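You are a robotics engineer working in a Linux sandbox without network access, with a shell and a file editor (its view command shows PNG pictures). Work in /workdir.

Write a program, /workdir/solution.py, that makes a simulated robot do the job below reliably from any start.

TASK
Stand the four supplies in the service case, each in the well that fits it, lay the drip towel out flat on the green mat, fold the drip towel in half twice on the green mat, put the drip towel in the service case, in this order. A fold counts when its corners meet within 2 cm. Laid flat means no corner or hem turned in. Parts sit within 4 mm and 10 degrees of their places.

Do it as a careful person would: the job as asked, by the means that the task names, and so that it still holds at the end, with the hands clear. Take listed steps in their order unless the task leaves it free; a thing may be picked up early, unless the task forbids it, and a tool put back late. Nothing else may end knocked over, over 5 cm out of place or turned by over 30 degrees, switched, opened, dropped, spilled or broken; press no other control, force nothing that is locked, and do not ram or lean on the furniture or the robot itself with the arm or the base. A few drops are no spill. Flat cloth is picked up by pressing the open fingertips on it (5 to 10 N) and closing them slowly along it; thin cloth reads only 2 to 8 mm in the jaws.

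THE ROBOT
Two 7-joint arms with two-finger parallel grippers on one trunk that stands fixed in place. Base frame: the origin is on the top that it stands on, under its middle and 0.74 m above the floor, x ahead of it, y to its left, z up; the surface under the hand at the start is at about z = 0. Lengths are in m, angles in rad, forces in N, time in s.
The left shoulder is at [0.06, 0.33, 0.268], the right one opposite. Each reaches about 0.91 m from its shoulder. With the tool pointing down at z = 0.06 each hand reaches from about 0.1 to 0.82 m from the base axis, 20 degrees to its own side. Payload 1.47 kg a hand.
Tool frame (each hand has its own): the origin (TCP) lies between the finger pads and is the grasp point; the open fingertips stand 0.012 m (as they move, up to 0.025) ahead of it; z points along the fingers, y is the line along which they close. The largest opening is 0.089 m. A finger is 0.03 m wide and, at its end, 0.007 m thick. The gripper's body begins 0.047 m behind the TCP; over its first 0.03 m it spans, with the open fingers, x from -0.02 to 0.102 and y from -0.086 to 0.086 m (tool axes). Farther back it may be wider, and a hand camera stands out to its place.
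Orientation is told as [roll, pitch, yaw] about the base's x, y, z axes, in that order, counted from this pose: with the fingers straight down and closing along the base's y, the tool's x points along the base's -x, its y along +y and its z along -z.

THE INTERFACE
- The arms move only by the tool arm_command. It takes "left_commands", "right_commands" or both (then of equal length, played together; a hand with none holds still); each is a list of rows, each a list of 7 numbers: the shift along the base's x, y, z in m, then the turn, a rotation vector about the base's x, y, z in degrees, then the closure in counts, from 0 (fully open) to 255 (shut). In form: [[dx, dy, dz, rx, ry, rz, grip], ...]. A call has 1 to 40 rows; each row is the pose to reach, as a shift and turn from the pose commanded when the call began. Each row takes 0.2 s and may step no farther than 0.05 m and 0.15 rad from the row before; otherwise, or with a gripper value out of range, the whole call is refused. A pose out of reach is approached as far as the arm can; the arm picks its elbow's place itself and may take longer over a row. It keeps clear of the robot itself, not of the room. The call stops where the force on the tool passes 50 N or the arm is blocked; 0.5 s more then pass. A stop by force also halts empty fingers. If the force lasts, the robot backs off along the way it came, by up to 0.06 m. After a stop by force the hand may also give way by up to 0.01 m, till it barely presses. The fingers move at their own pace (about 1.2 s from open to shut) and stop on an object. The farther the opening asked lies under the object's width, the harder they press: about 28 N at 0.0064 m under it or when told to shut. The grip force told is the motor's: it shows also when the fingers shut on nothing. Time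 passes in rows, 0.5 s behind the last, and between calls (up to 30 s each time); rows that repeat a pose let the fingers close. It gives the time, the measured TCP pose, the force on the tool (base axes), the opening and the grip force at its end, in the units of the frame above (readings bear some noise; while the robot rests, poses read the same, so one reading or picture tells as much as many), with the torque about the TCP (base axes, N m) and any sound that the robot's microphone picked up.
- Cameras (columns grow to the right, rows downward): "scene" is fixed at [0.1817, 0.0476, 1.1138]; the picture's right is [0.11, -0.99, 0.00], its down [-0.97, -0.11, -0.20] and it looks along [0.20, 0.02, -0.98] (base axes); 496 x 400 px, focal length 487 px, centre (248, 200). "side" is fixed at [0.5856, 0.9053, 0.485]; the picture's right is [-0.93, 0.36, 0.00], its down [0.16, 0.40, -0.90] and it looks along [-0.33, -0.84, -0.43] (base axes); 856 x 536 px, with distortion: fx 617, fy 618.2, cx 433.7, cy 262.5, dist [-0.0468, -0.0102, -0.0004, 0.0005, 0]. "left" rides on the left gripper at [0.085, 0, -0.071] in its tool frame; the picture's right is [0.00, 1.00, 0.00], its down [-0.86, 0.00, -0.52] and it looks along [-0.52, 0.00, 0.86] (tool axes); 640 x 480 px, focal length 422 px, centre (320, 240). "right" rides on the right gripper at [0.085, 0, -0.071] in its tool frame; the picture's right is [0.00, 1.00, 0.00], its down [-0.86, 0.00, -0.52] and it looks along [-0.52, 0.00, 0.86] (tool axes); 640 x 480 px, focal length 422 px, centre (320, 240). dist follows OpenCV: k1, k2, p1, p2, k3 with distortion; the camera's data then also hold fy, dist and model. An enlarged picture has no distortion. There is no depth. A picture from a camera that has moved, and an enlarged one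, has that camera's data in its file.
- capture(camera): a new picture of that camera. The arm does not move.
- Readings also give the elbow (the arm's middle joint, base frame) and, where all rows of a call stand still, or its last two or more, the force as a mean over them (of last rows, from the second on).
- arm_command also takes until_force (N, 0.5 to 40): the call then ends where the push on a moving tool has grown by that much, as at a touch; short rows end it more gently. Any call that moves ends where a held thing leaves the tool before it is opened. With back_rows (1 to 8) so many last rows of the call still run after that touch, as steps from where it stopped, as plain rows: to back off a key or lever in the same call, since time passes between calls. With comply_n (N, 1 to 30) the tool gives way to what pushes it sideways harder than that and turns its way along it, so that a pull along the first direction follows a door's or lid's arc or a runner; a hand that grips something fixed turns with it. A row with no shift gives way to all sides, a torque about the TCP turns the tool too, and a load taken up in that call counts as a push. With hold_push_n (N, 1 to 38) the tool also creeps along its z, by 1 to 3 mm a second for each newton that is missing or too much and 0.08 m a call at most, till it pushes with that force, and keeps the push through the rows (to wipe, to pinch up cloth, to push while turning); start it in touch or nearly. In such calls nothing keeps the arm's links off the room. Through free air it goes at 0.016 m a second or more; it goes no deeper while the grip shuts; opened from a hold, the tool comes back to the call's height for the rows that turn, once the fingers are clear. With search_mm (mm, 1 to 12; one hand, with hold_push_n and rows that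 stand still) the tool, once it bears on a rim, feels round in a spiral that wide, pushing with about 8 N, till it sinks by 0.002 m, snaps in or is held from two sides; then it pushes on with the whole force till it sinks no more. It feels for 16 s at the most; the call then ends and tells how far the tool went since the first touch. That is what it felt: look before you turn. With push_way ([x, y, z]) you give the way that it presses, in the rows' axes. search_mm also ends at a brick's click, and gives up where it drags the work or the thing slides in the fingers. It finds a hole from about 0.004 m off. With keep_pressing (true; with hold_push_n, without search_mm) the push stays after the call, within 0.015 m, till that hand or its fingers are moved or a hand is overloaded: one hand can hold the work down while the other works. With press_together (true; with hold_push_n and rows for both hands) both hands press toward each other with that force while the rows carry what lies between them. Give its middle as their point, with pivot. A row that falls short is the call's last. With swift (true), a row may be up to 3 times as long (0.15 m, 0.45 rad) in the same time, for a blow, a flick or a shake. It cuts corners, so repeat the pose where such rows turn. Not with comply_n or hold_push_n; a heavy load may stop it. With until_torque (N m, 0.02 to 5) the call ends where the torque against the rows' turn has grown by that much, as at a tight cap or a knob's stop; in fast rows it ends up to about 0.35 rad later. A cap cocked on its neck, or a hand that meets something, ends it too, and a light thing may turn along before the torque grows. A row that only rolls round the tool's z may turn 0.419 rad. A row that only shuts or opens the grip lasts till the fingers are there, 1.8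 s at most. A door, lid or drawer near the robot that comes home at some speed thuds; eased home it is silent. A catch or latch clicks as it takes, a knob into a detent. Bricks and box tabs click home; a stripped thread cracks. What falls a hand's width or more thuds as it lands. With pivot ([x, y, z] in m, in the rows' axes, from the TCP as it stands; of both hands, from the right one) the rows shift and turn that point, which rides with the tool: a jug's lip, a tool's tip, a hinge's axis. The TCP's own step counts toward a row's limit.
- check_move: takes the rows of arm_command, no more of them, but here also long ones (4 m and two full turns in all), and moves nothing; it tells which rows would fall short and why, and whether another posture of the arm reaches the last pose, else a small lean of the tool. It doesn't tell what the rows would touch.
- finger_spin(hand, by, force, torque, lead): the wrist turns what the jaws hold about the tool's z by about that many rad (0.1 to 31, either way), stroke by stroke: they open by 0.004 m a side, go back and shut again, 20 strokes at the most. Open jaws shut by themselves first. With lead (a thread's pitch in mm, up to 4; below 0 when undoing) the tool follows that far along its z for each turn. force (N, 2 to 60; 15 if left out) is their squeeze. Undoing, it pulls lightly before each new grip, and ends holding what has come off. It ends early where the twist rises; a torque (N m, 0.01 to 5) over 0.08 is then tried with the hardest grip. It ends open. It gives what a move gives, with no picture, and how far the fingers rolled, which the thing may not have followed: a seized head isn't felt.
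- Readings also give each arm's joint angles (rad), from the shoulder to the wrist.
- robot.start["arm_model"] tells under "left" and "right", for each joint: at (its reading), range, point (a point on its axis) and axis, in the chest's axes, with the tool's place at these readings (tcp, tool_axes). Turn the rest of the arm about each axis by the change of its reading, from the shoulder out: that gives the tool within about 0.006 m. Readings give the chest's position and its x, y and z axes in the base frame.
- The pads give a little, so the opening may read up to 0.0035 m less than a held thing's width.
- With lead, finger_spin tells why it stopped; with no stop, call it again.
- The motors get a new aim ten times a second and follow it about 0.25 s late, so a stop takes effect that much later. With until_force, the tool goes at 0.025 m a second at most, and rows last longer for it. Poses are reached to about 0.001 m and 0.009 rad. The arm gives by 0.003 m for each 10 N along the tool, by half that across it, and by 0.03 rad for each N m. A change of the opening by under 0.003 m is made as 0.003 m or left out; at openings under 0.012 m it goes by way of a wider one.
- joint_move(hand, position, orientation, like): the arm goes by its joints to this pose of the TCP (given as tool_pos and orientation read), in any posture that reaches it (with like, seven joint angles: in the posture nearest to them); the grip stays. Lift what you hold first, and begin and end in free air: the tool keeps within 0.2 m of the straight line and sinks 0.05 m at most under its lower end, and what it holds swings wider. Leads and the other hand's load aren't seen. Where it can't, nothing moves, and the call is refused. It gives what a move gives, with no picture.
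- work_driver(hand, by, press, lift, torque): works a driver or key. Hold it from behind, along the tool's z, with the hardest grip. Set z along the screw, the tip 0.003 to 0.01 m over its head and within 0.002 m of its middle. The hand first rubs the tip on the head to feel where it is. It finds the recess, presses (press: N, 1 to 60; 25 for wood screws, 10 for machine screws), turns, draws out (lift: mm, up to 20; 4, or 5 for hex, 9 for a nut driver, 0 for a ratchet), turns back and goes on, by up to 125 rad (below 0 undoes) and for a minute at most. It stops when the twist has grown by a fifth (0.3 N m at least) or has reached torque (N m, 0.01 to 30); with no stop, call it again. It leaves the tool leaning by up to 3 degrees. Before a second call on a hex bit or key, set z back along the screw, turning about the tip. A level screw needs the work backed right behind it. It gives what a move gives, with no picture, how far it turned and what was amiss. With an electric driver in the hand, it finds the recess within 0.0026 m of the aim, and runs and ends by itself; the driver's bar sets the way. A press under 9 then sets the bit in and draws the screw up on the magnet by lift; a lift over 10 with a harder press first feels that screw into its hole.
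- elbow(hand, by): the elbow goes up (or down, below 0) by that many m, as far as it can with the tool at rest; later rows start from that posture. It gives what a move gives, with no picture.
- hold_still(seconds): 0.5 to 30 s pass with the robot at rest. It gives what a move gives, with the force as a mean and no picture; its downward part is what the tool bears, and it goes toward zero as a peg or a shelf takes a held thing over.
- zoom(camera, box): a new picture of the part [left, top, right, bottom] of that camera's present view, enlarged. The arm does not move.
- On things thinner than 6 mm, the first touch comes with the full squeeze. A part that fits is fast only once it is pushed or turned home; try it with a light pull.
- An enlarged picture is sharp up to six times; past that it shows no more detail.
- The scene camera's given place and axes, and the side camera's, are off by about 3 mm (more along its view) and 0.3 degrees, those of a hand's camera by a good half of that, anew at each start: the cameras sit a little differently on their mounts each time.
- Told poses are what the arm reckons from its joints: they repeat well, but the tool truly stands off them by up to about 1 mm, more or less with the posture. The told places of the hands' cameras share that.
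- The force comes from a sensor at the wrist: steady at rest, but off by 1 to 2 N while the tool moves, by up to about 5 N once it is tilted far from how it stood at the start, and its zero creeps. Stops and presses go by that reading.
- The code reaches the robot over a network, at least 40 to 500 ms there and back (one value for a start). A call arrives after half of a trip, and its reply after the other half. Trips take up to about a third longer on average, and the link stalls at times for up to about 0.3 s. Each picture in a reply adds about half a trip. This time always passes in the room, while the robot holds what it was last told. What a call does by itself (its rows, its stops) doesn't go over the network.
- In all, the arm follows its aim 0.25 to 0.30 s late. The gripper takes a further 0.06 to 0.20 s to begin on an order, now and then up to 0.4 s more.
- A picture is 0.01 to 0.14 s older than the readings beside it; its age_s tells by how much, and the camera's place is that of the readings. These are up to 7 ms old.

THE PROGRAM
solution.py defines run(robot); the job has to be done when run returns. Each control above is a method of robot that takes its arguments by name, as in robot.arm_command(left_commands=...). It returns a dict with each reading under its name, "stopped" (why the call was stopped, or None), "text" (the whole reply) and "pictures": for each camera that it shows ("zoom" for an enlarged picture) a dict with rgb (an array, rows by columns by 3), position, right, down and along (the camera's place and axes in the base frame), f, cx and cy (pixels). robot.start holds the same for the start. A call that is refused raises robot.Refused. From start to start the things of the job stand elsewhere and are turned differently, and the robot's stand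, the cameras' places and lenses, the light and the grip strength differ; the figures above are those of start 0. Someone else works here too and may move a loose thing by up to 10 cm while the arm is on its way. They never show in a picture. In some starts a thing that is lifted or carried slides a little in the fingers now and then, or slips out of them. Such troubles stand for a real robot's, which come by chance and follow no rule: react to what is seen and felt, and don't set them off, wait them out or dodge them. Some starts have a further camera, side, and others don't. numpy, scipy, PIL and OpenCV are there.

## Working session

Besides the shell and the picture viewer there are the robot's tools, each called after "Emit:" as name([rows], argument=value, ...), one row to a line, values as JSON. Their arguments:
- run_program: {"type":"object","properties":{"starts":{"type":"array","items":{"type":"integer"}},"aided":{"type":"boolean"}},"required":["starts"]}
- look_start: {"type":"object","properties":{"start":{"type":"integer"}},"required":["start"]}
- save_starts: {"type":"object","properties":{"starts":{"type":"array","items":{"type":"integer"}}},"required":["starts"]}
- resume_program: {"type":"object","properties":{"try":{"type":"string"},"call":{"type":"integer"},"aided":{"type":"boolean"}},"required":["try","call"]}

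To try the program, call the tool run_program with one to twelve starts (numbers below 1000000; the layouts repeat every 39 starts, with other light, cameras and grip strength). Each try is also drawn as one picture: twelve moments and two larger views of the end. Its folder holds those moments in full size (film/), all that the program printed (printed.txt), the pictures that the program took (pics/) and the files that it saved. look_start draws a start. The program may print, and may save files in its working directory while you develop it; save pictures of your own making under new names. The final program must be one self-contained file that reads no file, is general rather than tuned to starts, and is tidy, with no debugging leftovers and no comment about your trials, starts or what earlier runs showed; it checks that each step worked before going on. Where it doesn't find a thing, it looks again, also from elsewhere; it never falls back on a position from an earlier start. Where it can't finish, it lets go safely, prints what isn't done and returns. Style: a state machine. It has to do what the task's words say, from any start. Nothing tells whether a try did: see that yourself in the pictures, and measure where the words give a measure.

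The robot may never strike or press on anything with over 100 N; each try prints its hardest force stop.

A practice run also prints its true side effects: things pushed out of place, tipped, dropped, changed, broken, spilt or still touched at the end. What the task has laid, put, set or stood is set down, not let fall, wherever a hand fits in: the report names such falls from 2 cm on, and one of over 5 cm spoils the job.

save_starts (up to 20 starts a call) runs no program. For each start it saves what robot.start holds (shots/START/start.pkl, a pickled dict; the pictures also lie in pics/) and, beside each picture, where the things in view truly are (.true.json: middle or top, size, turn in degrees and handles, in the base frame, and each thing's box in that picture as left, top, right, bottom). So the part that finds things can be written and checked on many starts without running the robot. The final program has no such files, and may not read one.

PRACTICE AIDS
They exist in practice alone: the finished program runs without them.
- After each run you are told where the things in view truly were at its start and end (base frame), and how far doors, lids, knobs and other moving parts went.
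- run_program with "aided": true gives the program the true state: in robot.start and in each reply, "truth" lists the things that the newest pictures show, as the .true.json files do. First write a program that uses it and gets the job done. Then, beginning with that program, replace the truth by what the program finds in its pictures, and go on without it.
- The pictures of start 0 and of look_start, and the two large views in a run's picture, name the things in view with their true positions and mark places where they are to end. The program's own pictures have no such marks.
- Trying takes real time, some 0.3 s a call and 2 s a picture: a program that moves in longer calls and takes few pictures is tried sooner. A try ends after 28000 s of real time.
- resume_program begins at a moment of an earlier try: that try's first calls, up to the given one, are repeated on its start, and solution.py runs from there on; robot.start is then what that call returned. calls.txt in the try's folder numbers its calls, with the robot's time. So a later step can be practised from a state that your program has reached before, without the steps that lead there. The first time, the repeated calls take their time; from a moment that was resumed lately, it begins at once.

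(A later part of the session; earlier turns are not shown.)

```bash
cd /workdir && cat src/b_arm.py src/c_body.py
```

```text
# ---------------------------------------------------------------- arm model

# Balls that cover the gripper: x, y, z in the tool frame, and radius.
HAND_BALLS = np.array([
    [0.0, 0.025, -0.005, 0.022], [0.0, -0.025, -0.005, 0.022],
    [0.0, 0.045, -0.065, 0.032], [0.0, -0.045, -0.065, 0.032],
    [0.0, 0.0, -0.11, 0.05], [0.0, 0.0, -0.17, 0.05], [0.0, 0.0, -0.23, 0.055],
    [0.085, 0.0, -0.078, 0.034], [0.055, 0.0, -0.115, 0.03], [-0.055, 0.0, -0.15, 0.03]])
LINK_RADII = vec(0.085, 0.085, 0.075, 0.07, 0.065, 0.065)
BALL_RADII = np.concatenate([HAND_BALLS[:, 3], LINK_RADII])
ELBOW_BALL = len(HAND_BALLS) + 1
BACK_LIMIT = -0.05                # the elbow stays ahead of this x, clear of the wall
ELBOW_LIMIT = 2.85                # bent farther, the wrist meets the upper arm
CAMERA_POLE = vec(0.03, 0.0)
UNFIT = 1000.0                    # cost of a posture or path that cannot be used


def penalty(margin, wanted):
    """Zero at the wanted margin, one at none, and UNFIT below none."""
    return np.clip(1 - margin / wanted, 0, None) ** 2 + UNFIT * (margin < 0)


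def gap_between(balls_a, balls_b):
    """Least distance between two arms' balls, for each leading index."""
    spans = np.linalg.norm(balls_a[..., :, None, :] - balls_b[..., None, :, :], axis=-1)
    return (spans - BALL_RADII[:, None] - BALL_RADII).min(axis=(-1, -2))


class Arm:
    """Kinematics of one arm, worked for many postures at once."""

    def __init__(self, hand, start):
        model = start["arm_model"][hand]
        origin, axes = np.array(start["chest position"]), np.array(start["chest axes"])
        self.side = SIDE[hand]
        self.zero = np.array(model["at"])
        self.low, self.high = np.array(model["range"]).T
        self.points = origin + np.array(model["point"]) @ axes
        self.axes = np.array([unit(a) for a in np.array(model["axis"]) @ axes])
        self.skews = np.array([np.cross(np.eye(3), a) for a in self.axes])
        self.tcp = origin + np.array(model["tcp"]) @ axes
        self.tool_axes = Rotation.from_matrix((np.array(model["tool_axes"]) @ axes).T).as_matrix()
        self.shoulder = self.points[0]
        self.seeds = np.random.default_rng(0).uniform(self.low, self.high, (90, 7))

    def forward(self, q):
        """Tool places and axes, joint places and Jacobians of the postures q."""
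        R, t = np.tile(np.eye(3), (len(q), 1, 1)), np.zeros((len(q), 3))
        points, axes = [], []
        for i, K in enumerate(self.skews):
            points.append(R @ self.points[i] + t)
            axes.append(R @ self.axes[i])
            angle = (q[:, i] - self.zero[i])[:, None, None]
            R = R @ (np.eye(3) + np.sin(angle) * K + (1 - np.cos(angle)) * (K @ K))
            t = points[-1] - R @ self.points[i]
        p, points, axes = R @ self.tcp + t, np.stack(points, 1), np.stack(axes, 1)
        jacobian = np.concatenate([np.cross(axes, p[:, None] - points), axes], 2)
        return p, R @ self.tool_axes, points, jacobian.transpose(0, 2, 1)

    def approach(self, q, pose, steps):
        """Moves the postures to the pose with least joint motion, as the controller does."""
        for _ in range(steps):
            p, R, _, J = self.forward(q)
            error = np.concatenate([pose.p - p, np.cross(R, pose.R, axis=-2).sum(-1) / 2], 1)
            JT = J.transpose(0, 2, 1)
            dq = (JT @ np.linalg.solve(J @ JT + 1e-4 * np.eye(6), error[..., None]))[..., 0]
            q = q + dq / np.maximum(1, np.abs(dq).max(1, keepdims=True) / 0.6)
        p, R, _, _ = self.forward(q)
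        return q, np.linalg.norm(pose.p - p, axis=1) + 0.1 * np.linalg.norm(pose.R - R, axis=(1, 2))

    def postures(self, pose, now):
        """Postures that reach the pose, some of them near the present one."""
        near = now + np.random.default_rng(1).normal(0, 0.5, (40, 7)) * np.linspace(0, 1, 40)[:, None]
        q, miss = self.approach(np.vstack([near, self.seeds]), pose, 25)
        q = self.low + (q - self.low) % (2 * np.pi)
        return q[(miss < 0.002) & (q < self.high).all(1)]

    def balls(self, q):
        p, R, points, _ = self.forward(q)
        shoulder, elbow, wrist = points[:, 0], points[:, 3], points[:, 5]
        links = [(shoulder + elbow) / 2] + [elbow + s * (wrist - elbow) for s in np.linspace(0, 1, 5)]
        hand = p[:, None] + HAND_BALLS[:, :3] @ R.transpose(0, 2, 1)
        return np.concatenate([hand, np.stack(links, 1)], 1)

    def strain(self, q, balls):
        """How near the postures come to joint stops, the room and the robot's own columns."""
        elbow, links = balls[:, ELBOW_BALL], balls[:, ELBOW_BALL:]
        outer = np.r_[:len(HAND_BALLS), -2, -1]
        cost = penalty(np.minimum(q - self.low, self.high - q).min(1) - 0.04, 0.35)
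        cost += penalty(ELBOW_LIMIT - q[:, 3], 0.3)
        cost += penalty(balls[..., 0].min(1) - BACK_LIMIT, 0.1)
        cost += penalty(links[..., 2].min(1) - 0.17, 0.08)
        cost += 0.3 * penalty(self.side * elbow[:, 1] - 0.05, 0.28)
        cost += 0.3 * penalty(elbow[:, 2] - 0.17, 0.3)
        pole = np.linalg.norm(balls[..., :2] - CAMERA_POLE, axis=2) - BALL_RADII
        cost += penalty(pole.min(1) - 0.05, 0.04)
        for foot in (self.shoulder, self.shoulder * vec(1, -1, 1)):
            offset = balls[:, outer] - foot
            offset[..., 2] = np.maximum(offset[..., 2], 0)
            cost += penalty((np.linalg.norm(offset, axis=2) - BALL_RADII[outer]).min(1) - 0.075, 0.06)
        return cost

    def rehearse(self, q, rows):
        """Cost of running the rows from each posture, and the balls in every row."""
        worst, trail = np.zeros(len(q)), []
        for pose in rows:
            moved, miss = self.approach(q, pose, 2)
            trail.append(self.balls(moved))
            jerk = penalty(0.7 - np.abs(moved - q).max(1), 0.45)
            worst = np.maximum(worst, self.strain(moved, trail[-1]) + jerk + UNFIT * (miss > 0.003))
            q = moved
        return worst, np.stack(trail, 1)

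    def transit(self, starts, ends, other_balls):
        """Cost of going by the joints from each start straight to its end."""
        starts, ends = np.broadcast_arrays(starts, ends)
        shares = np.linspace(0, 1, 13)[:, None, None]
        q = (starts + shares * (ends - starts)).reshape(-1, 7)
        balls = self.balls(q)
        strain = self.strain(q, balls)
        if other_balls is not None:
            strain += penalty(gap_between(balls, other_balls), 0.04)
        strain, balls = strain.reshape(len(shares), -1), balls.reshape(len(shares), len(ends), -1, 3)
        tip = balls[:, :, :2].mean(2)
        stray = np.linalg.norm(tip - (tip[0] + shares * (tip[-1] - tip[0])), axis=2).max(0)
        lowest = (balls[..., 2] - BALL_RADII).min(2)
        floor = np.minimum(np.minimum(lowest[0], lowest[-1]) - 0.01, 0.13)
        sag = np.minimum(tip[0, :, 2], tip[-1, :, 2]) - tip[..., 2].min(0)
        unsafe = (strain[1:-1] >= UNFIT).any(0) | (lowest < floor).any(0) | (stray > 0.18) | (sag > 0.04)
        return UNFIT * unsafe + 0.2 * strain[1:-1].max(0) + 0.05 * np.abs(ends - starts).sum(1)

    def passage(self, start, end, other_balls):
        """Cost and postures of a safe way between two postures, by a detour if need be."""
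        cost = self.transit(start[None], end[None], other_balls)[0]
        if cost < UNFIT:
            return cost, [end]
        random = np.random.default_rng(2)
        stops = start + random.uniform(0.2, 0.8, (1500, 1)) * (end - start)
        stops += random.normal(0, 1, stops.shape) * np.linspace(0.15, 0.9, len(stops))[:, None]
        balls = self.balls(stops)
        stops = stops[(self.strain(stops, balls) < 1) & (balls[..., 2].min(1) > 0.18)][:120]
        if not len(stops):
            return UNFIT, []
        costs = self.transit(start, stops, other_balls) + self.transit(stops, end, other_balls)
        return costs.min() + 0.5, [stops[np.argmin(costs)], end]


# ---------------------------------------------------------------- moving

FULL_OPENING = 0.0887
DETOUR = 1.5                      # cost of a posture that cannot be reached directly
CAMERA_MOUNT = vec(0.085, 0.0, -0.071)
CAMERA_PITCH = 0.544              # a hand camera looks this far off the tool's z


def closure(opening):
    return int(round(np.clip((FULL_OPENING - opening) / 0.000349, 0, 255)))


def camera_pose(eye, target, top):
    """Tool pose that puts the hand camera at `eye`, aimed at `target`, its top toward `top`."""
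    ahead = unit(target - eye)
    right = unit(np.cross(ahead, at(top, 0.0)))
    R = np.column_stack([np.cross(right, ahead), right, ahead]) @ turn(vec(0, CAMERA_PITCH, 0))
    return Pose(eye - R @ CAMERA_MOUNT, R)


class Route(NamedTuple):
    """A rehearsed path of one hand, with the posture to begin it in."""
    cost: float
    path: list
    posture: np.ndarray
    balls: np.ndarray
    choice: int


class Body:
    """The robot's two arms: plans postures, moves, and checks that it arrived."""

    def __init__(self, robot):
        self.robot = robot
        self.readings = robot.start
        self.arms = {hand: Arm(hand, robot.start) for hand in HANDS}
        self.grips = {hand: closure(self.opening(hand)) for hand in HANDS}
        self.obstacles = {}

    def pose(self, hand):
        R = Rotation.from_euler("xyz", self.readings[hand + "_orientation"]).as_matrix()
        return Pose(np.array(self.readings[hand + "_tool_pos"]), R @ FINGERS_DOWN)

    def joints(self, hand):
        return np.array(self.readings[hand + "_joint angles"])

    def opening(self, hand):
        return self.readings[hand + "_width"]

    def force(self, hand):
        return np.array(self.readings[hand + "_wrist_force"])

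    def balls(self, hand):
        return self.arms[hand].balls(self.joints(hand)[None])[0]

    def picture(self, hand):
        return View(self.robot.capture(camera=hand)["pictures"][hand])

    def crowding(self, balls):
        """Cost of a hand's passing near the known obstacles."""
        if not self.obstacles:
            return 0.0
        things = np.vstack(list(self.obstacles.values()))
        spans = np.linalg.norm(balls[:, :len(HAND_BALLS), None] - things[:, :3], axis=-1)
        return 2 * penalty((spans - HAND_BALLS[:, 3:] - things[:, 3]).min(), 0.025)

    def routes(self, hand, rows, path, choice, stay):
        """The best few ways for one hand to run the rows."""
        arm, now = self.arms[hand], self.joints(hand)
        q = now[None] if stay else arm.postures(rows[0], now)
        q = q[arm.strain(q, arm.balls(q)) < UNFIT] if len(q) else q
        if not len(q):
            return []
        cost, balls = arm.rehearse(q, rows)
        cost += self.crowding(balls[np.argmin(cost)])
        if not stay:
            direct = arm.transit(now, q, None)
            cost += np.where(direct < UNFIT, direct, DETOUR + 0.15 * np.abs(q - now).sum(1))
        return [Route(cost[i], path, q[i], balls[i], choice) for i in np.argsort(cost)[:6]
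                if cost[i] < UNFIT]

    def plan(self, choices, stay=False, bias=0.0):
        """Picks one of the paths offered to each hand, each `bias` dearer than the one before."""
        offered = {(hand, i): path for hand in choices for i, path in enumerate(choices[hand])}
        rows = subdivide(offered, 0.06, 0.2)
        found = {hand: [] for hand in choices}
        for (hand, i), path in offered.items():
            found[hand] += self.routes(hand, rows[hand, i], path, i, stay)
        best_cost, best = UNFIT, None
        for routes in itertools.product(*found.values()):
            cost = sum(route.cost + bias * route.choice for route in routes)
            if cost < best_cost:
                other = routes[1].balls if len(routes) == 2 else self.balls(OTHER[next(iter(found))])
                cost += 2 * penalty(gap_between(routes[0].balls, other).min(), 0.04)
            if cost < best_cost:
                best_cost, best = cost, dict(zip(found, routes))
        return best_cost, best

    def enter(self, routes):
        """Brings the hands through free air to where their routes begin."""
        if routes is None:
            raise Setback("no posture reaches the place")
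        plans = []
        for order in itertools.permutations(routes):
            places, total, legs = {hand: self.balls(hand) for hand in HANDS}, 0.0, []
            for hand in order:
                cost, stops = self.arms[hand].passage(self.joints(hand), routes[hand].posture, places[OTHER[hand]])
                places[hand], total = routes[hand].balls[0], total + cost
                legs.append((hand, stops))
            plans.append((total, legs))
        total, legs = min(plans, key=lambda plan: plan[0])
        dbg('enter', round(total, 2), [(h, len(s)) for h, s in legs])
        if total >= UNFIT:
            raise Setback("no free way leads to the place")
        for hand, stops in legs:
            for stop in stops[:-1]:
                p, R, _, _ = self.arms[hand].forward(stop[None])
                self.swing(hand, Pose(p[0], R[0]), stop)
            self.swing(hand, routes[hand].path[0], stops[-1])

    def swing(self, hand, pose, posture):
        orientation = Rotation.from_matrix(pose.R @ FINGERS_DOWN).as_euler("xyz")
        try:
            self.readings = self.robot.joint_move(
                hand=hand, position=pose.p.tolist(), orientation=orientation.tolist(),
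                like=posture.tolist())
        except self.robot.Refused as refusal:
            raise Setback(f"the {hand} arm cannot go there") from refusal
        self.expect({hand: pose})

    def go_to(self, hand, poses):
        """Goes through free air to the first of the poses that is handy."""
        self.enter(self.plan({hand: [[pose] for pose in poses]}, bias=0.3)[1])

    def move(self, paths, step=0.045, **options):
        """Runs the hands together through their waypoints; tells why it stopped, if it did."""
        rows = subdivide({hand: [self.pose(hand)] + paths[hand] for hand in paths}, step)
        for first in range(0, len(next(iter(rows.values()))) - 1, 40):
            commands = {}
            for hand in rows:
                origin, *poses = rows[hand][first:first + 41]
                commands[hand + "_commands"] = [
                    (pose.p - origin.p).tolist() + np.degrees(rotvec_between(origin.R, pose.R)).tolist()
                    + [self.grips[hand]] for pose in poses]
            self.readings = self.robot.arm_command(**commands, **options)
            if self.readings["stopped"]:
                break
        return self.readings["stopped"]

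    def expect(self, poses, tolerance=0.012):
        for hand, pose in poses.items():
            if norm(self.pose(hand).p - pose.p) > tolerance:
                raise Setback(f"the {hand} hand did not arrive")

    def run(self, paths, step=0.045):
        """Like move, but the hands have to arrive."""
        self.move(paths, step)
        self.expect({hand: path[-1] for hand, path in paths.items()})

    def grip(self, hands, closures, **options):
        """Works the fingers through the closures (None: as they are) while the hands stand still."""
        commands = {hand + "_commands": [[0] * 6 + [self.grips[hand] if c is None else c] for c in closures]
                    for hand in hands}
        self.readings = self.robot.arm_command(**commands, **options)
        self.grips.update({hand: commands[hand + "_commands"][-1][6] for hand in hands})
```

```bash
cd /workdir && cat src/d_vision.py src/e_towel.py
```

```text
# ---------------------------------------------------------------- seeing

MAP_CELL = 0.0015
MAP_CORNER = vec(0.0, -0.8)
MAP_SHAPE = (540, 1000)


class View:
    """One picture with its camera."""

    def __init__(self, picture):
        self.rgb = np.ascontiguousarray(picture["rgb"])
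        self.eye = np.array(picture["position"], float)
        self.axes = np.array([picture[name] for name in ("right", "down", "along")], float)
        self.focal = float(picture["f"])
        self.centre = vec(picture["cx"], picture["cy"]) - 0.5

    def project(self, points):
        local = (np.asarray(points) - self.eye) @ self.axes.T
        return self.centre + self.focal * local[..., :2] / np.maximum(local[..., 2:], 1e-3)

    def on_plane(self, pixels, z):
        flat = (np.asarray(pixels, float) - self.centre) / self.focal
        rays = flat @ self.axes[:2] + self.axes[2]
        return (self.eye + rays * (z - self.eye[2]) / rays[..., 2:])[..., :2]

    def sample(self, image, points):
        pixels = self.project(points).astype(np.float32)
        return cv2.remap(image, pixels[..., 0], pixels[..., 1], cv2.INTER_LINEAR)

    def clear_part(self, pose, opening):
        """Mask of the picture that the hand's own fingers leave free."""
        mask = np.ones(self.rgb.shape[:2], np.float32)
        for side in (-1, 1):
            block = [(x, side * (opening / 2 + y), z) for x in (-0.02, 0.018)
                     for y, z in ((-0.003, 0.024), (0.012, 0.024), (-0.003, -0.05), (0.04, -0.05))]
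            pixels = self.project(pose.p + np.array(block) @ pose.R.T)
            cv2.fillConvexPoly(mask, cv2.convexHull(pixels.astype(np.int32)), 0)
        return mask


def hue_mask(rgb, hues, saturation, value):
    hsv = cv2.cvtColor(cv2.GaussianBlur(rgb, (0, 0), 0.8), cv2.COLOR_RGB2HSV)
    return cv2.inRange(hsv, (hues[0], saturation, value), (hues[1], 255, 255)).astype(np.float32) / 255


def yellow(rgb):
    return hue_mask(rgb, (17, 36), 95, 50)


def green(rgb):
    return hue_mask(rgb, (50, 100), 45, 35)


def map_points(z):
    i, j = np.indices(MAP_SHAPE)
    return np.dstack([MAP_CORNER[0] + i * MAP_CELL, MAP_CORNER[1] + j * MAP_CELL, np.full(MAP_SHAPE, z)])


def from_map(contour):
    return MAP_CORNER + contour.reshape(-1, 2)[:, ::-1] * MAP_CELL


def disc(radius):
    size = 2 * int(round(radius / MAP_CELL)) + 1
    return cv2.getStructuringElement(cv2.MORPH_ELLIPSE, (size, size))


def largest_blob(mask):
    count, labels, stats, _ = cv2.connectedComponentsWithStats(mask.astype(np.uint8))
    if count < 2:
        return np.zeros(mask.shape, np.uint8)
    return (labels == 1 + np.argmax(stats[1:, cv2.CC_STAT_AREA])).astype(np.uint8)


class Survey:
    """Views of the table top, merged into maps from above."""

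    def __init__(self):
        self.views = []

    def add(self, view, clear):
        self.views.append((view, clear))

    def colour_map(self, colour, z):
        """Cells that every view which sees them shows in the colour, and the cells seen."""
        points = map_points(z)
        seen, other = np.zeros(MAP_SHAPE, bool), np.zeros(MAP_SHAPE, bool)
        for view, clear in self.views:
            visible = view.sample(clear, points) > 0.99
            seen |= visible
            other |= visible & (view.sample(colour(view.rgb), points) < 0.5)
        return seen & ~other, seen


class Square(NamedTuple):
    """A rectangle on the table: `angle` is that of its first side."""
    centre: np.ndarray
    angle: float
    size: np.ndarray

    @classmethod
    def around(cls, points):
        centre, size, degrees = cv2.minAreaRect(np.float32(points * 1000))
        angle = wrap(np.radians(degrees), np.pi / 2)
        if abs(wrap(angle - np.radians(degrees), np.pi)) > 1:
            size = size[::-1]
        return cls(np.array(centre) / 1000, angle, np.array(size) / 1000)

    def place(self, ahead, left):
        return self.centre + ahead * along(self.angle) + left * perp(along(self.angle))

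    def local(self, points):
        return (points - self.centre) @ np.array([along(self.angle), perp(along(self.angle))]).T

    def corners(self):
        a, b = self.size / 2
        return np.array([self.place(*c) for c in ((a, b), (-a, b), (-a, -b), (a, -b))])

    def beyond(self, points):
        """How far the points lie outside; below zero inside."""
        return (np.abs(self.local(points)) - self.size / 2).max(-1)

    def wall_balls(self, height):
        """Balls that stand for walls of this height round the rectangle."""
        inner = Square(self.centre, self.angle, self.size - 0.02).corners()
        spots = [a + s * (b - a) for a, b in zip(inner, np.roll(inner, 1, 0))
                 for s in np.linspace(0, 1, int(norm(b - a) / 0.02), endpoint=False)]
        return np.array([[*spot, height - 0.015, 0.015] for spot in spots])


def find_box(patch, size):
    """The rectangle of this size that the patch fills best and overflows least, with its score."""
    shrink, best = 2, (-1.0, None)
    small = cv2.resize(patch.astype(np.float32), None, fx=1 / shrink, fy=1 / shrink,
                       interpolation=cv2.INTER_AREA)
    offsets = np.moveaxis(np.mgrid[-36:37, -36:37], 0, -1) * shrink * MAP_CELL
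    for angle in np.radians(np.arange(-90, 90, 10)):
        beyond = (np.abs(Square(vec(0, 0), angle, size).local(offsets)) - size / 2).max(-1)
        inside, ring = beyond < -0.002, (beyond > 0.005) & (beyond < 0.02)
        scores = cv2.filter2D(small, -1, np.float32(inside / inside.sum() - ring / ring.sum()),
                              borderType=cv2.BORDER_CONSTANT)
        cell = np.unravel_index(np.argmax(scores), scores.shape)
        if scores[cell] > best[0]:
            best = scores[cell], Square(MAP_CORNER + (shrink * np.array(cell) + 0.5) * MAP_CELL, angle, size)
    return best


class Corner(NamedTuple):
    """A point of an outline, with the straight hems that leave it forward and backward."""
    index: int
    point: np.ndarray
    angle: float
    ways: tuple
    lengths: tuple

    def inward(self):
        return unit(self.ways[0] + self.ways[1])


class Outline:
    """The towel's rim seen from above, anticlockwise, with a point every SPACING."""
    SPACING = 0.002

    def __init__(self, blob):
        contours = cv2.findContours(blob, cv2.RETR_EXTERNAL, cv2.CHAIN_APPROX_NONE)[0]
        rim = ndimage.gaussian_filter1d(from_map(max(contours, key=len)), 1.2, axis=0, mode="wrap")
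        if cv2.contourArea(np.float32(rim), oriented=True) < 0:
            rim = rim[::-1]
        rim = np.vstack([rim, rim[:1]])
        run = np.r_[0, np.cumsum(np.linalg.norm(np.diff(rim, axis=0), axis=1))]
        steps = np.arange(0, run[-1], self.SPACING)
        self.points = np.column_stack([np.interp(steps, run, rim[:, k]) for k in (0, 1)])
        self.area = float(cv2.contourArea(np.float32(self.points)))
        self.centre = MAP_CORNER + np.array(ndimage.center_of_mass(blob)) * MAP_CELL
        self.box = Square.around(self.points)
        self.corners = self.find_corners()

    def stretch(self, index, sense, start, end):
        """The points from `start` to `end` along the rim from a point, forward or backward."""
        steps = np.arange(round(start / self.SPACING), round(end / self.SPACING) + 1)
        return self.points[(index + sense * steps) % len(self.points)]

    def hem(self, index, sense, bends):
        """Direction of the rim as it leaves a point, and how far it runs on without a bend."""
        near = self.stretch(index, sense, 0.008, 0.04)
        way = np.linalg.svd(near - near.mean(0))[2][0]
        ahead = bends[(index + sense * np.arange(12, 170)) % len(bends)]
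        sharp = np.flatnonzero(np.abs(ahead) > np.radians(28))
        length = self.SPACING * (12 + (sharp[0] if len(sharp) else len(ahead))) + 0.008
        return way * np.sign(way @ (near[-1] - near[0])), length

    def bends(self, span):
        steps = round(span / self.SPACING)
        before = self.points - np.roll(self.points, steps, 0)
        after = np.roll(self.points, -steps, 0) - self.points
        return wrap(np.arctan2(after[:, 1], after[:, 0]) - np.arctan2(before[:, 1], before[:, 0]))

    def find_corners(self):
        wide, tight = self.bends(0.026), self.bends(0.016)
        peaks = (wide == ndimage.maximum_filter1d(wide, 19, mode="wrap")) & (wide > np.radians(45))
        corners = []
        for index in np.flatnonzero(peaks):
            ways, lengths = zip(*(self.hem(index, sense, tight) for sense in (1, -1)))
            angle = np.arccos(np.clip(ways[0] @ ways[1], -1, 1))
            corners.append(Corner(index, self.points[index], angle, ways, lengths))
        return corners

    def between(self, first, second):
        """The rim from one corner forward to the other."""
        return self.stretch(first.index, 1, 0, (second.index - first.index) % len(self.points) * self.SPACING)


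# ---------------------------------------------------------------- the towel

TOWEL = 0.31                      # side of the towel
SCRAP_TRAY = vec(0.095, 0.103)    # a tray of the towel's colour
CORNER_BERTH = 0.058              # pinches keep this far from the corners, which would stay creased
NARROWEST_HOLD = 0.105            # least distance between the two hands
PINCH_FORCE = 7.0
HOVER = 0.13
TOUCH = 0.031                     # tool height at which half-open fingertips are just off the table
LAID = 0.033                      # tool height at which held cloth is let go


class Pinch(NamedTuple):
    """Where to take the cloth, the line along which the fingers close, and their opening."""
    point: np.ndarray
    way: np.ndarray
    opening: float

    def yaws(self):
        return [heading(self.way) + sense * np.pi / 2 for sense in (1, -1)]


class Stage(NamedTuple):
    """A waypoint of held cloth: the hold's middle, the share of its swing done, the wrists' lean."""
    middle: np.ndarray
    height: float
    share: float = 1.0
    lean: np.ndarray = vec(0, 0)


class Hem(NamedTuple):
    """A straight stretch of the outline that leaves a corner, forward (1) or backward (-1)."""
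    outline: Outline
    corner: Corner
    sense: int

    def length(self):
        return self.corner.lengths[self.sense < 0]

    def pinch(self, distance):
        points = self.outline.stretch(self.corner.index, self.sense, max(distance - 0.016, 0), distance + 0.016)
        inward = self.sense * perp(unit(points[-1] - points[0]))
        return Pinch(points.mean(0) + 0.013 * inward, inward, 0.044)

    def reach(self):
        return min(self.length() - 0.014, TOWEL - CORNER_BERTH)

    def pinches(self):
        return self.pinch(min(CORNER_BERTH, self.reach() - NARROWEST_HOLD)), self.pinch(self.reach())


def hems(outline):
    return [Hem(outline, corner, sense) for corner in outline.corners for sense in (1, -1)]


def skew(corner):
    return abs(corner.angle - np.pi / 2)


def long_hems(outline):
    """Hems that leave a square corner and have room for both hands, the likeliest first."""
    def promise(hem):
        return hem.reach() + 0.3 * min(hem.corner.lengths + (0.15,)) - 0.15 * skew(hem.corner)
    return sorted((hem for hem in hems(outline) if skew(hem.corner) < np.radians(20)
                   and hem.reach() > NARROWEST_HOLD + 0.045), key=promise, reverse=True)


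def tip_hems(outline):
    """Hems beside the points that stick out, the likeliest true corners first."""
    def promise(hem):
        square = skew(hem.corner) < np.radians(20)
        return (norm(hem.corner.point - outline.centre) + 0.3 * min(hem.length(), 0.12)
                + square * (0.02 + 0.3 * min(hem.corner.lengths + (0.1,))))
    return sorted(hems(outline), key=promise, reverse=True)


def carry_paths(pinches, stages, swing):
    """For each hand, the ways to come down on its pinch, carry it through the stages, and leave."""
    middle = np.mean([pinch.point for pinch in pinches.values()], axis=0)
    choices = {hand: [] for hand in pinches}
    for hand, pinch in pinches.items():
        span = norm(pinch.point - middle)
        splay = np.clip(5 * (0.1 - span), 0, 0.25) if span else 0.0
        for yaw in pinch.yaws():
            path = []
            for stage in [Stage(middle, z, 0.0) for z in (HOVER, TOUCH + 0.015 * splay, 0.07)] + stages:
                out = along(heading(pinch.point - middle) + stage.share * swing)
                path.append(tool(at(stage.middle + span * out, stage.height), yaw + stage.share * swing,
                                 stage.lean + splay * out))
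            choices[hand].append(path + [path[-1].at_height(HOVER)])
    return choices


class TowelWork:
    """Looks at the towel and handles it."""

    def __init__(self, body):
        self.body = body
        self.mat = None
        self.scrap_tray = None

    def watch(self, centre, height=0.5):
        """Both hands step aside and look at the table round `centre`."""
        body, survey = self.body, Survey()
        for hand in sorted(HANDS, key=lambda h: -SIDE[h] * (body.pose(h).p[1] - centre[1])):
            side = SIDE[hand]
            eyes = [vec(0.4, centre[1] + side * out, height) for out in (0.18, 0.28, 0.38, 0.48)]
            body.go_to(hand, [camera_pose(eye, at(centre, 0) + vec(0, side * 0.03, 0), vec(0, -side))
                              for eye in eyes])
        if min(body.opening(hand) for hand in HANDS) < 0.085:
            body.grip(HANDS, [0])
        for hand in HANDS:
            view = body.picture(hand)
            survey.add(view, view.clear_part(body.pose(hand), body.opening(hand)))
        return survey

    def step_aside(self, hand):
        side = SIDE[hand]
        self.body.go_to(hand, [tool(vec(0.42, side * 0.52, 0.36), side * yaw, vec(-0.3, side * 0.3))
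                               for yaw in (1.6, 2.4)])

    def find_mat(self, survey):
        patch = cv2.morphologyEx(survey.colour_map(green, 0.0)[0].astype(np.uint8), cv2.MORPH_CLOSE, disc(0.004))
        patch = largest_blob(cv2.morphologyEx(patch, cv2.MORPH_OPEN, disc(0.006)))
        if patch.sum() * MAP_CELL ** 2 < 0.03:
            raise Setback("the mat is not in view")
        self.mat = Square.around(from_map(cv2.findNonZero(patch)))

    def outline(self, survey):
        patch, seen = survey.colour_map(yellow, 0.003)
        cells = map_points(0)[..., :2]
        patch &= self.mat.local(cells)[..., 0] < self.mat.size[0] / 2 + 0.035
        patch = ndimage.binary_fill_holes(patch)
        score, tray = find_box(patch, SCRAP_TRAY)
        if score > 0.68 and self.mat.beyond(tray.centre) > 0.03:
            self.scrap_tray = tray
            self.body.obstacles["scrap tray"] = tray.wall_balls(0.025)
        if self.scrap_tray:
            patch &= self.scrap_tray.beyond(cells) > 0.01
        patch = patch.astype(np.uint8)
        core = largest_blob(cv2.morphologyEx(patch, cv2.MORPH_OPEN, disc(0.01)))
        if core.sum() * MAP_CELL ** 2 < 0.012:
            raise Setback("the towel is not in view")
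        blob = largest_blob(patch & cv2.dilate(core, disc(0.022)))
        return Outline(blob), seen[cv2.dilate(blob, disc(0.005)) > 0].all()

    def find_towel(self, centre):
        for _ in range(3):
            self.survey = self.watch(centre)
            outline, whole = self.outline(self.survey)
            if whole:
                break
            centre = outline.centre
        return outline

    def plan_carry(self, pinches, stages, swing):
        """The cheaper way of sharing the pinches between the hands: its cost, routes and pinches."""
        plans = []
        for hands in itertools.permutations(HANDS, len(pinches)):
            share = dict(zip(hands, pinches))
            plans.append((*self.body.plan(carry_paths(share, stages, swing)), share))
        dbg('plans', [round(p[0], 1) for p in plans])
        return min(plans, key=lambda plan: plan[0])

    def carry(self, routes, pinches, high):
        """Pinches the cloth up, takes it through `high` stages in the air, and lays it down."""
        body, hands = self.body, list(pinches)

        def leg(first, last):
            return {hand: routes[hand].path[first:last] for hand in hands}

        body.enter(routes)
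        body.grips.update({hand: closure(pinches[hand].opening) for hand in hands})
        body.move(leg(1, 2), 0.025)
        body.grip(hands, [None] * 4 + [255, 255], hold_push_n=PINCH_FORCE)
        body.run(leg(2, 3), 0.025)
        dbg('pinched', hands)
        self.check_hold(hands)
        body.run(leg(3, 3 + high))
        dbg('hung', hands)
        self.check_hold(hands)
        body.run(leg(3 + high, -1), 0.03)
        self.check_hold(hands)
        body.grip(hands, [closure(0.035)])
        body.run(leg(-1, None), 0.025)

    def check_hold(self, hands):
        if min(self.body.opening(hand) for hand in hands) < 0.0007:
            raise Setback("the towel is not in the fingers")

    def hang_and_drag(self, pinches):
        """Lifts the towel by one point and draws it down across the mat, to trail behind."""
        self.step_aside("left")
        start, end = self.mat.place(-0.06, 0.1), self.mat.place(0.12, -0.42)
        way, inward = unit(end - start), unit(self.body.arms["right"].shoulder[:2] - start)
        for pinch in pinches:
            stages = [Stage(pinch.point + 0.4 * (start - pinch.point), 0.3, 0.4, 0.2 * inward),
                      Stage(start, 0.43, 1, 0.4 * inward), Stage(end - 0.17 * way, 0.1), Stage(end, 0.06), Stage(end, LAID)]
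            paths = sum((carry_paths({"right": pinch}, stages, swing)["right"] for swing in (0, 1, -1)), [])
            cost, routes = self.body.plan({"right": paths}, bias=0.02)
            dbg('drag plan', cost)
            if routes:
                return self.carry(routes, {"right": pinch}, 2)
        raise Setback("no point of the towel is within reach")

    def plan_spread(self, hem, side_room):
        """Plans to hang the towel by a hem and draw it toward the robot, the same face up."""
        first, second = hem.pinches()
        ahead, way = along(self.mat.angle), unit(second.point - first.point)
        swing = wrap(heading(ahead) - heading(hem.sense * perp(way)))
        if abs(swing) > np.radians(125):
            return UNFIT, None, None
        middle = (first.point + second.point) / 2
        left = side_room + hem.sense * (TOWEL / 2 - (middle - hem.corner.point) @ way)
        far, end = self.mat.place(0.27, left), self.mat.place(0.02 - TOWEL / 2, left)
        top = TOWEL + 0.04
        stages = [Stage(middle + 0.2 * (far - middle), 0.2, 0.25),
                  Stage(middle + 0.5 * (far - middle), top, 0.65, -0.3 * ahead),
                  Stage(far, top, 1, -0.6 * ahead), Stage(far, top - 0.06, 1, -0.6 * ahead),
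                  Stage(far + 0.65 * (end - far), 0.1, 1, -0.2 * ahead), Stage(end, 0.05), Stage(end, LAID)]
        return self.plan_carry((first, second), stages, swing)

    def plan_fold(self, box, axis, end, way, insets, opening):
        """Plans to lift the middle line across `axis` of the box, and draw it down along `way` to `end`."""
        across = along(box.angle + axis * np.pi / 2)
        line = perp(across)
        pinches = [Pinch(box.centre + sense * (box.size[1 - axis] / 2 - inset) * line, across, opening)
                   for sense, inset in zip((1, -1), insets)]
        middle, top = (pinches[0].point + pinches[1].point) / 2, TOWEL / 2 + 0.045
        far = end - (TOWEL / 2 + 0.05) * way
        stages = [Stage(middle, top, 0), Stage(far, top), Stage(far + 0.6 * (end - far), 0.07), Stage(end, LAID + 0.002)]
        return self.plan_carry(pinches, stages, wrap(heading(way) - heading(across), np.pi))
```

```bash
cd /workdir && cat dev/harness.py dev/exp10.py dev/off.py dev/t.py dev/lg.sh dev/ov.py
```

```text
# ================= dev harness
import re, os, json, time, traceback, pickle
np.set_printoptions(precision=3,suppress=True,linewidth=200)
def log(*a):
    with open('log.txt','a') as f: print(*a,file=f)
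def jd(o): return o.tolist() if hasattr(o,'tolist') else str(o)
class Spy:
    def __init__(s,robot):
        s.r=robot; s.start=robot.start; s.Refused=robot.Refused; s.n=0; s.k=0; s.truth=robot.start.get('truth'); s.last=robot.start; s.tag='pic'; s.t0=time.time()
    def __getattr__(s,name):
        f=getattr(s.r,name)
        def call(**kw):
            s.k+=1
            try: r=f(**kw)
            except s.Refused as e:
                log(f'  #{s.k} {name} REFUSED',str(e)[:300]); raise
            if r.get('truth') is not None and r.get('pictures'): s.truth=r['truth']
            if 'left_tool_pos' in r:
                s.last=r
                hs=[h for h in HANDS if h+'_commands' in kw or kw.get('hand')==h] or HANDS
                extra=[l[:160] for l in r['text'].split('\n') if l and not l.startswith(('left_','right_','chest','time','stopped','left joints','right joints'))]
                opt={k:v for k,v in kw.items() if k not in('left_commands','right_commands','hand','position','orientation','like')}
                nr=len(kw.get(hs[0]+'_commands',[]))
                dq=f" dq={np.abs(np.array(kw['like'])-r[hs[0]+'_joint angles']).max():.2f}" if 'like' in kw else ''
                log(f"  #{s.k} [{r['time_s']:.1f}/{time.time()-s.t0:.0f}] {name[:5]}{nr or ''} {opt or ''}{dq}",*[f"| {h[0]} {np.array(r[h+'_tool_pos'])} {np.round(r[h+'_orientation'],2)} F={np.round(r[h+'_wrist_force'],1)} w={r[h+'_width']} g={r[h+'_grip_force']} q={np.round(r[h+'_joint angles'],1)}" for h in hs],('STOP '+r['stopped'][:120]) if r['stopped'] else '',extra or '')
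            for c,pic in (r.get('pictures') or {}).items():
                s.n+=1; nm=f'x{s.n:03d}_{s.tag}_{kw.get("camera",c)[0]}'+('z' if c=='zoom' else '')
                cv2.imwrite(nm+'.png',pic['rgb'][...,::-1])
                json.dump({k:v for k,v in pic.items() if k!='rgb'}|{'truth':r.get('truth'),'read':{k:v for k,v in s.last.items() if k.startswith(('left_','right_','time'))}},open(nm+'.json','w'),default=jd)
                log(f'  #{s.k} {nm}')
            return r
        return call
    def T(s,name):
        c=[t for t in (s.truth or []) if t['name']==name]
        return c[0] if c else None
    def snap(s,tag,cam):
        old=s.tag; s.tag=tag
        try: s.capture(camera=cam)
        except Exception as e: pass
        s.tag=old
SPY=None; SNAPS={}
def dbg(tag,*a):
    log(tag,*a)
    for cam in SNAPS.get(tag,()):
        for c in (a[0] if cam=='hands' else [cam]): SPY.snap(tag.replace(' ',''),c)
def draw_outline(survey,o,name,pinches=(),mat=None):
    P=map_points(0.003); acc=np.zeros(MAP_SHAPE+(3,),np.float32); w=np.zeros(MAP_SHAPE,np.float32)
    for v,c in survey.views:
        k=(v.sample(c,P)>0.99); acc+=v.sample(v.rgb,P)*k[...,None]; w+=k
    im=np.ascontiguousarray((acc/np.maximum(w,1)[...,None]).astype(np.uint8)[...,::-1])
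    px=lambda p:tuple(int(round(x)) for x in ((np.array(p)[:2]-MAP_CORNER)/MAP_CELL)[::-1])
    if o is not None:
        for p in o.points[::2]: cv2.circle(im,px(p),0,(0,0,0),1)
        for c in o.corners:
            for wy,l in zip(c.ways,c.lengths): cv2.line(im,px(c.point),px(c.point+wy*min(l,0.2)),(255,255,255) if abs(c.angle-np.pi/2)<0.4 else (255,0,255),1)
    for p in pinches or ():
        cv2.line(im,px(p.point-0.022*p.way),px(p.point+0.022*p.way),(0,0,255),3)
    t=SPY.T('drip towel') if SPY else None
    for c in (t or {}).get('own_corners',[]): cv2.circle(im,px(c),4,(255,0,0),2)
    cy=px(vec(0,(mat.centre[1] if mat else 0)-0.1))[0]
    im=im[60:450,max(cy-270,0):cy+250][::-1,::-1].copy()
    if t: cv2.putText(im,f"{t.get('lies_open')}",(5,380),0,0.8,(0,0,255),2)
    cv2.imwrite(name,im)
def run(robot):
    global SPY
    SPY=Spy(robot); S=int(re.search(r'start(\d+)',os.getcwd()).group(1))
    if 'arm_model' not in SPY.start:
        st=robot.hold_still(seconds=0.5); st['arm_model']=pickle.load(open(f'/workdir/shots/{S}/start.pkl','rb'))['arm_model']; SPY.start=st
    try: experiment(SPY,S)
    except Exception: log(traceback.format_exc())
    log('END')
def corners(tag):
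    t=SPY.T('drip towel')
    if not t: return log(tag,'none')
    C=np.array(t['own_corners']); log(tag,t['lies_open'],'top',t['top_z'],'z',[int(round(z*1000)) for z in C[:,2]],'d',[int(round(1000*norm((C[i]-C[j])[:2]))) for i,j in ((0,1),(1,2),(2,3),(3,0),(0,2),(1,3))],(C[:,:2]*1000).astype(int).tolist())
    return t
def recover(b):
    low=[h for h in HANDS if b.opening(h)>0.0007 and b.opening(h)<0.02]
    if low and max(b.pose(h).p[2] for h in low)>0.08:
        b.move({h:[Pose(vec(min(b.pose(h).p[0],0.5),*b.pose(h).p[1:]),b.pose(h).R),Pose(vec(min(b.pose(h).p[0],0.42),b.pose(h).p[1],0.06),b.pose(h).R)] for h in HANDS if b.opening(h)<0.02})
    b.grip(HANDS,[150]); b.move({h:[b.pose(h).at_height(max(0.14,b.pose(h).p[2]))] for h in HANDS})
def experiment(spy,S):
    b=Body(spy); w=TowelWork(b); spy.tag='watch'
    sv=w.watch(vec(0.38,-0.06)); w.find_mat(sv); w.find_mat(w.watch(w.mat.centre)); log('mat',w.mat,spy.T('green mat'))
    c=w.mat.place(0,-0.25); flat=False; last=None
    for i in range(9):
        try:
            o=w.find_towel(c); c=w.mat.place(0,-0.03); t=corners(f'towel{i}')
            H=long_hems(o); routes=None
            if t['lies_open']>=0.955 and last=='spread': flat=True
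            if not flat and i<8:
                for hem in H[:4]:
                    cost,routes,pp=w.plan_spread(hem,-0.02)
                    if routes: break
            tips=[h.pinch(min(CORNER_BERTH,max(h.length()-0.014,0.045))) for h in tip_hems(o)[:4]]
            draw_outline(w.survey,o,f'o{i}.png',None if flat else pp.values() if routes else tips[:1],w.mat)
            if flat or i==8: break
            if routes: last='spread'; log('act spread',round(hem.length(),3)); w.carry(routes,pp,3)
            else: last='drag'; log('act drag'); c=w.mat.place(0,-0.15); w.hang_and_drag(tips)
        except Setback as e:
            log('SETBACK',e); recover(b); last=None
    if not flat: return
    SNAPS['pinched']=['hands']; spy.tag='fold'
    ahead=along(w.mat.angle)
    cost,r,pp=w.plan_fold(o.box,0,w.mat.place(0.09,-0.02),ahead,(0.022,0.022),0.034); w.carry(r,pp,1)
    o=w.find_towel(w.mat.centre); corners('fold1'); draw_outline(w.survey,o,'p1.png',None,w.mat)
    cost,r,pp=w.plan_fold(o.box,1,w.mat.place(0.02,0.06),perp(ahead),(0.018,0.024),0.034); w.carry(r,pp,1)
    o=w.find_towel(w.mat.centre); corners('fold2'); draw_outline(w.survey,o,'p2.png',None,w.mat)
import sys,glob,pickle; sys.path.insert(0,'/workdir/dev')
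from core import *
import core
core.log=print
def load(f):
    p=json.load(open(f[:-4]+'.json')); p['rgb']=cv2.imread(f)[...,::-1]; return p
def fakebody(read=None,s=0):
    class R:
        start=pickle.load(open(f'/workdir/shots/{s}/start.pkl','rb'))
    b=Body(R)
    if read: b.readings=read
    return b
def survey_of(fs):
    sv=Survey()
    for f in fs:
        p=load(f); b=fakebody(p['read']); h={'l':'left','r':'right'}[f[-5]]; v=View(p); sv.add(v,v.clear_part(b.pose(h),b.opening(h)))
    return sv,b,p
def TT(p,n): 
    c=[t for t in p['truth'] if t['name']==n]; return c[0] if c else None
import re
def groups_of(d):
    pics=[]
    for l in open(d+'log.txt').read().split('\n'):
        m=re.search(r'(x\d+_(watch|fold)_[lr])',l)
        if m: pics.append(m.group(1))
        if l.startswith(('towel','fold1','fold2')): pics.append('|')
    return [[d+f+'.png' for f in g.split()[-2:]] for g in ' '.join(pics).split('|') if g.strip()]
def terms(arm,q):
    balls=arm.balls(q); elbow,links=balls[:,ELBOW_BALL],balls[:,ELBOW_BALL:]; outer=np.r_[:len(HAND_BALLS),-2,-1]; T={}
    m=np.minimum(q-arm.low,arm.high-q)
    for j in range(7): T[f'q{j+1}']=penalty(m[:,j]-0.04,0.35)
    T['q4max']=penalty(ELBOW_LIMIT-q[:,3],0.3); T['back']=penalty(balls[...,0].min(1)-BACK_LIMIT,0.1); T['low']=penalty(links[...,2].min(1)-0.17,0.08)
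    T['elbowy']=0.3*penalty(arm.side*elbow[:,1]-0.05,0.28); T['elbowz']=0.3*penalty(elbow[:,2]-0.17,0.3)
    T['pole']=penalty((np.linalg.norm(balls[...,:2]-CAMERA_POLE,axis=2)-BALL_RADII).min(1)-0.05,0.04)
    for k,foot in enumerate((arm.shoulder,arm.shoulder*vec(1,-1,1))):
        o=balls[:,outer]-foot; o[...,2]=np.maximum(o[...,2],0); T[f'col{k}']=penalty((np.linalg.norm(o,axis=2)-BALL_RADII[outer]).min(1)-0.075,0.06)
    return T
def why(b,h,path):
    arm=b.arms[h]; rows=subdivide({h:path},0.06,0.2)[h]; q=arm.postures(rows[0],b.joints(h))
    if not len(q): return 'no IK'
    H=[]
    for p in rows:
        m,miss=arm.approach(q,p,2); T=terms(arm,m); T['jerk']=penalty(0.7-np.abs(m-q).max(1),0.45); T['miss']=UNFIT*(miss>0.003); H.append(T); q=m
    tot=np.array([sum(T.values()) for T in H]); first=np.where((tot>=UNFIT).any(0),(tot>=UNFIT).argmax(0),999)
    i=np.argmax(first-np.minimum(tot.max(0),50)*0.01); k=first[i] if first[i]<999 else tot[:,i].argmax()
    return f"row {k}/{len(rows)} at {rows[k].p} "+str({n:round(float(v[i]),1) for n,v in H[k].items() if v[i]>0.15})
from off import *
core.dbg=lambda *a:None
for s,k in ((16,3),(26,3),(20,3),(0,3)):
    g=groups_of(f'/workdir/runs/009_start{s}/')[k]
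    sv,b,p=survey_of(g); w=TowelWork(b); m=TT(p,'green mat'); w.mat=Square(np.array(m['top'][:2]),0,vec(.42,.42))
    o=w.outline(sv)[0]
    def pc(pinches,stages,swing):
        print(s,'swing',round(np.degrees(swing)),[x.point for x in pinches])
        for hands in itertools.permutations(HANDS):
            sh=dict(zip(hands,pinches)); ch=carry_paths(sh,stages,swing)
            if ch['left'][0][-1].p[1]<ch['right'][0][-1].p[1]: continue
            print('  cost',b.plan(ch)[0])
            for h in ch:
                for P in ch[h]: print('    ',h,why(b,h,P))
        return UNFIT,None,None
    w.plan_carry=pc; seen=set()
    for hem in long_hems(o):
        key=tuple(np.round(hem.pinch(0.15).point/0.05))
        if key not in seen: w.plan_spread(hem,-0.02)
        seen.add(key)
#!/bin/bash
# lg.sh RUNDIRGLOB [grep pattern]
for d in /workdir/runs/$1*; do echo "== $(basename $d)"; grep -E "${2:-.}" $d/log.txt | sed 's/q=\[[^]]*\]//g; s/np.float64//g; s/array//g' | cut -c1-${3:-260}; done
import sys,glob,cv2
sys.path.insert(0,'/workdir/dev')
from mont import mont
import numpy as np
# ov.py RUN 'glob1,glob2' WxH [starts] : one row per start
run,pat,size=sys.argv[1:4]; size=tuple(map(int,size.split('x')))
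only=sys.argv[4].split(',') if len(sys.argv)>4 and sys.argv[4] else None
rows=[]
for d in sorted(glob.glob(f'/workdir/runs/{run}_*/'),key=lambda d:int(d.split('start')[-1].strip('/').split('_')[0])):
    s=d.split('start')[-1].strip('/')
    if only and s not in only: continue
    fs=sorted(sum([glob.glob(d+p+'.png') for p in pat.split(',')],[]))
    if fs: rows.append([(cv2.imread(f),s+' '+f.split('/')[-1][:-4]) for f in fs])
if len(sys.argv)>5:
    c=int(sys.argv[5]); flat=sum(rows,[])
else:
    c=max(map(len,rows)); flat=sum([r+[(np.zeros((9,9,3),np.uint8),'')]*(c-len(r)) for r in rows],[])
mont([a for a,b in flat],c,'/workdir/dev/m0.png',[b for a,b in flat],size); print(len(flat),c)
```

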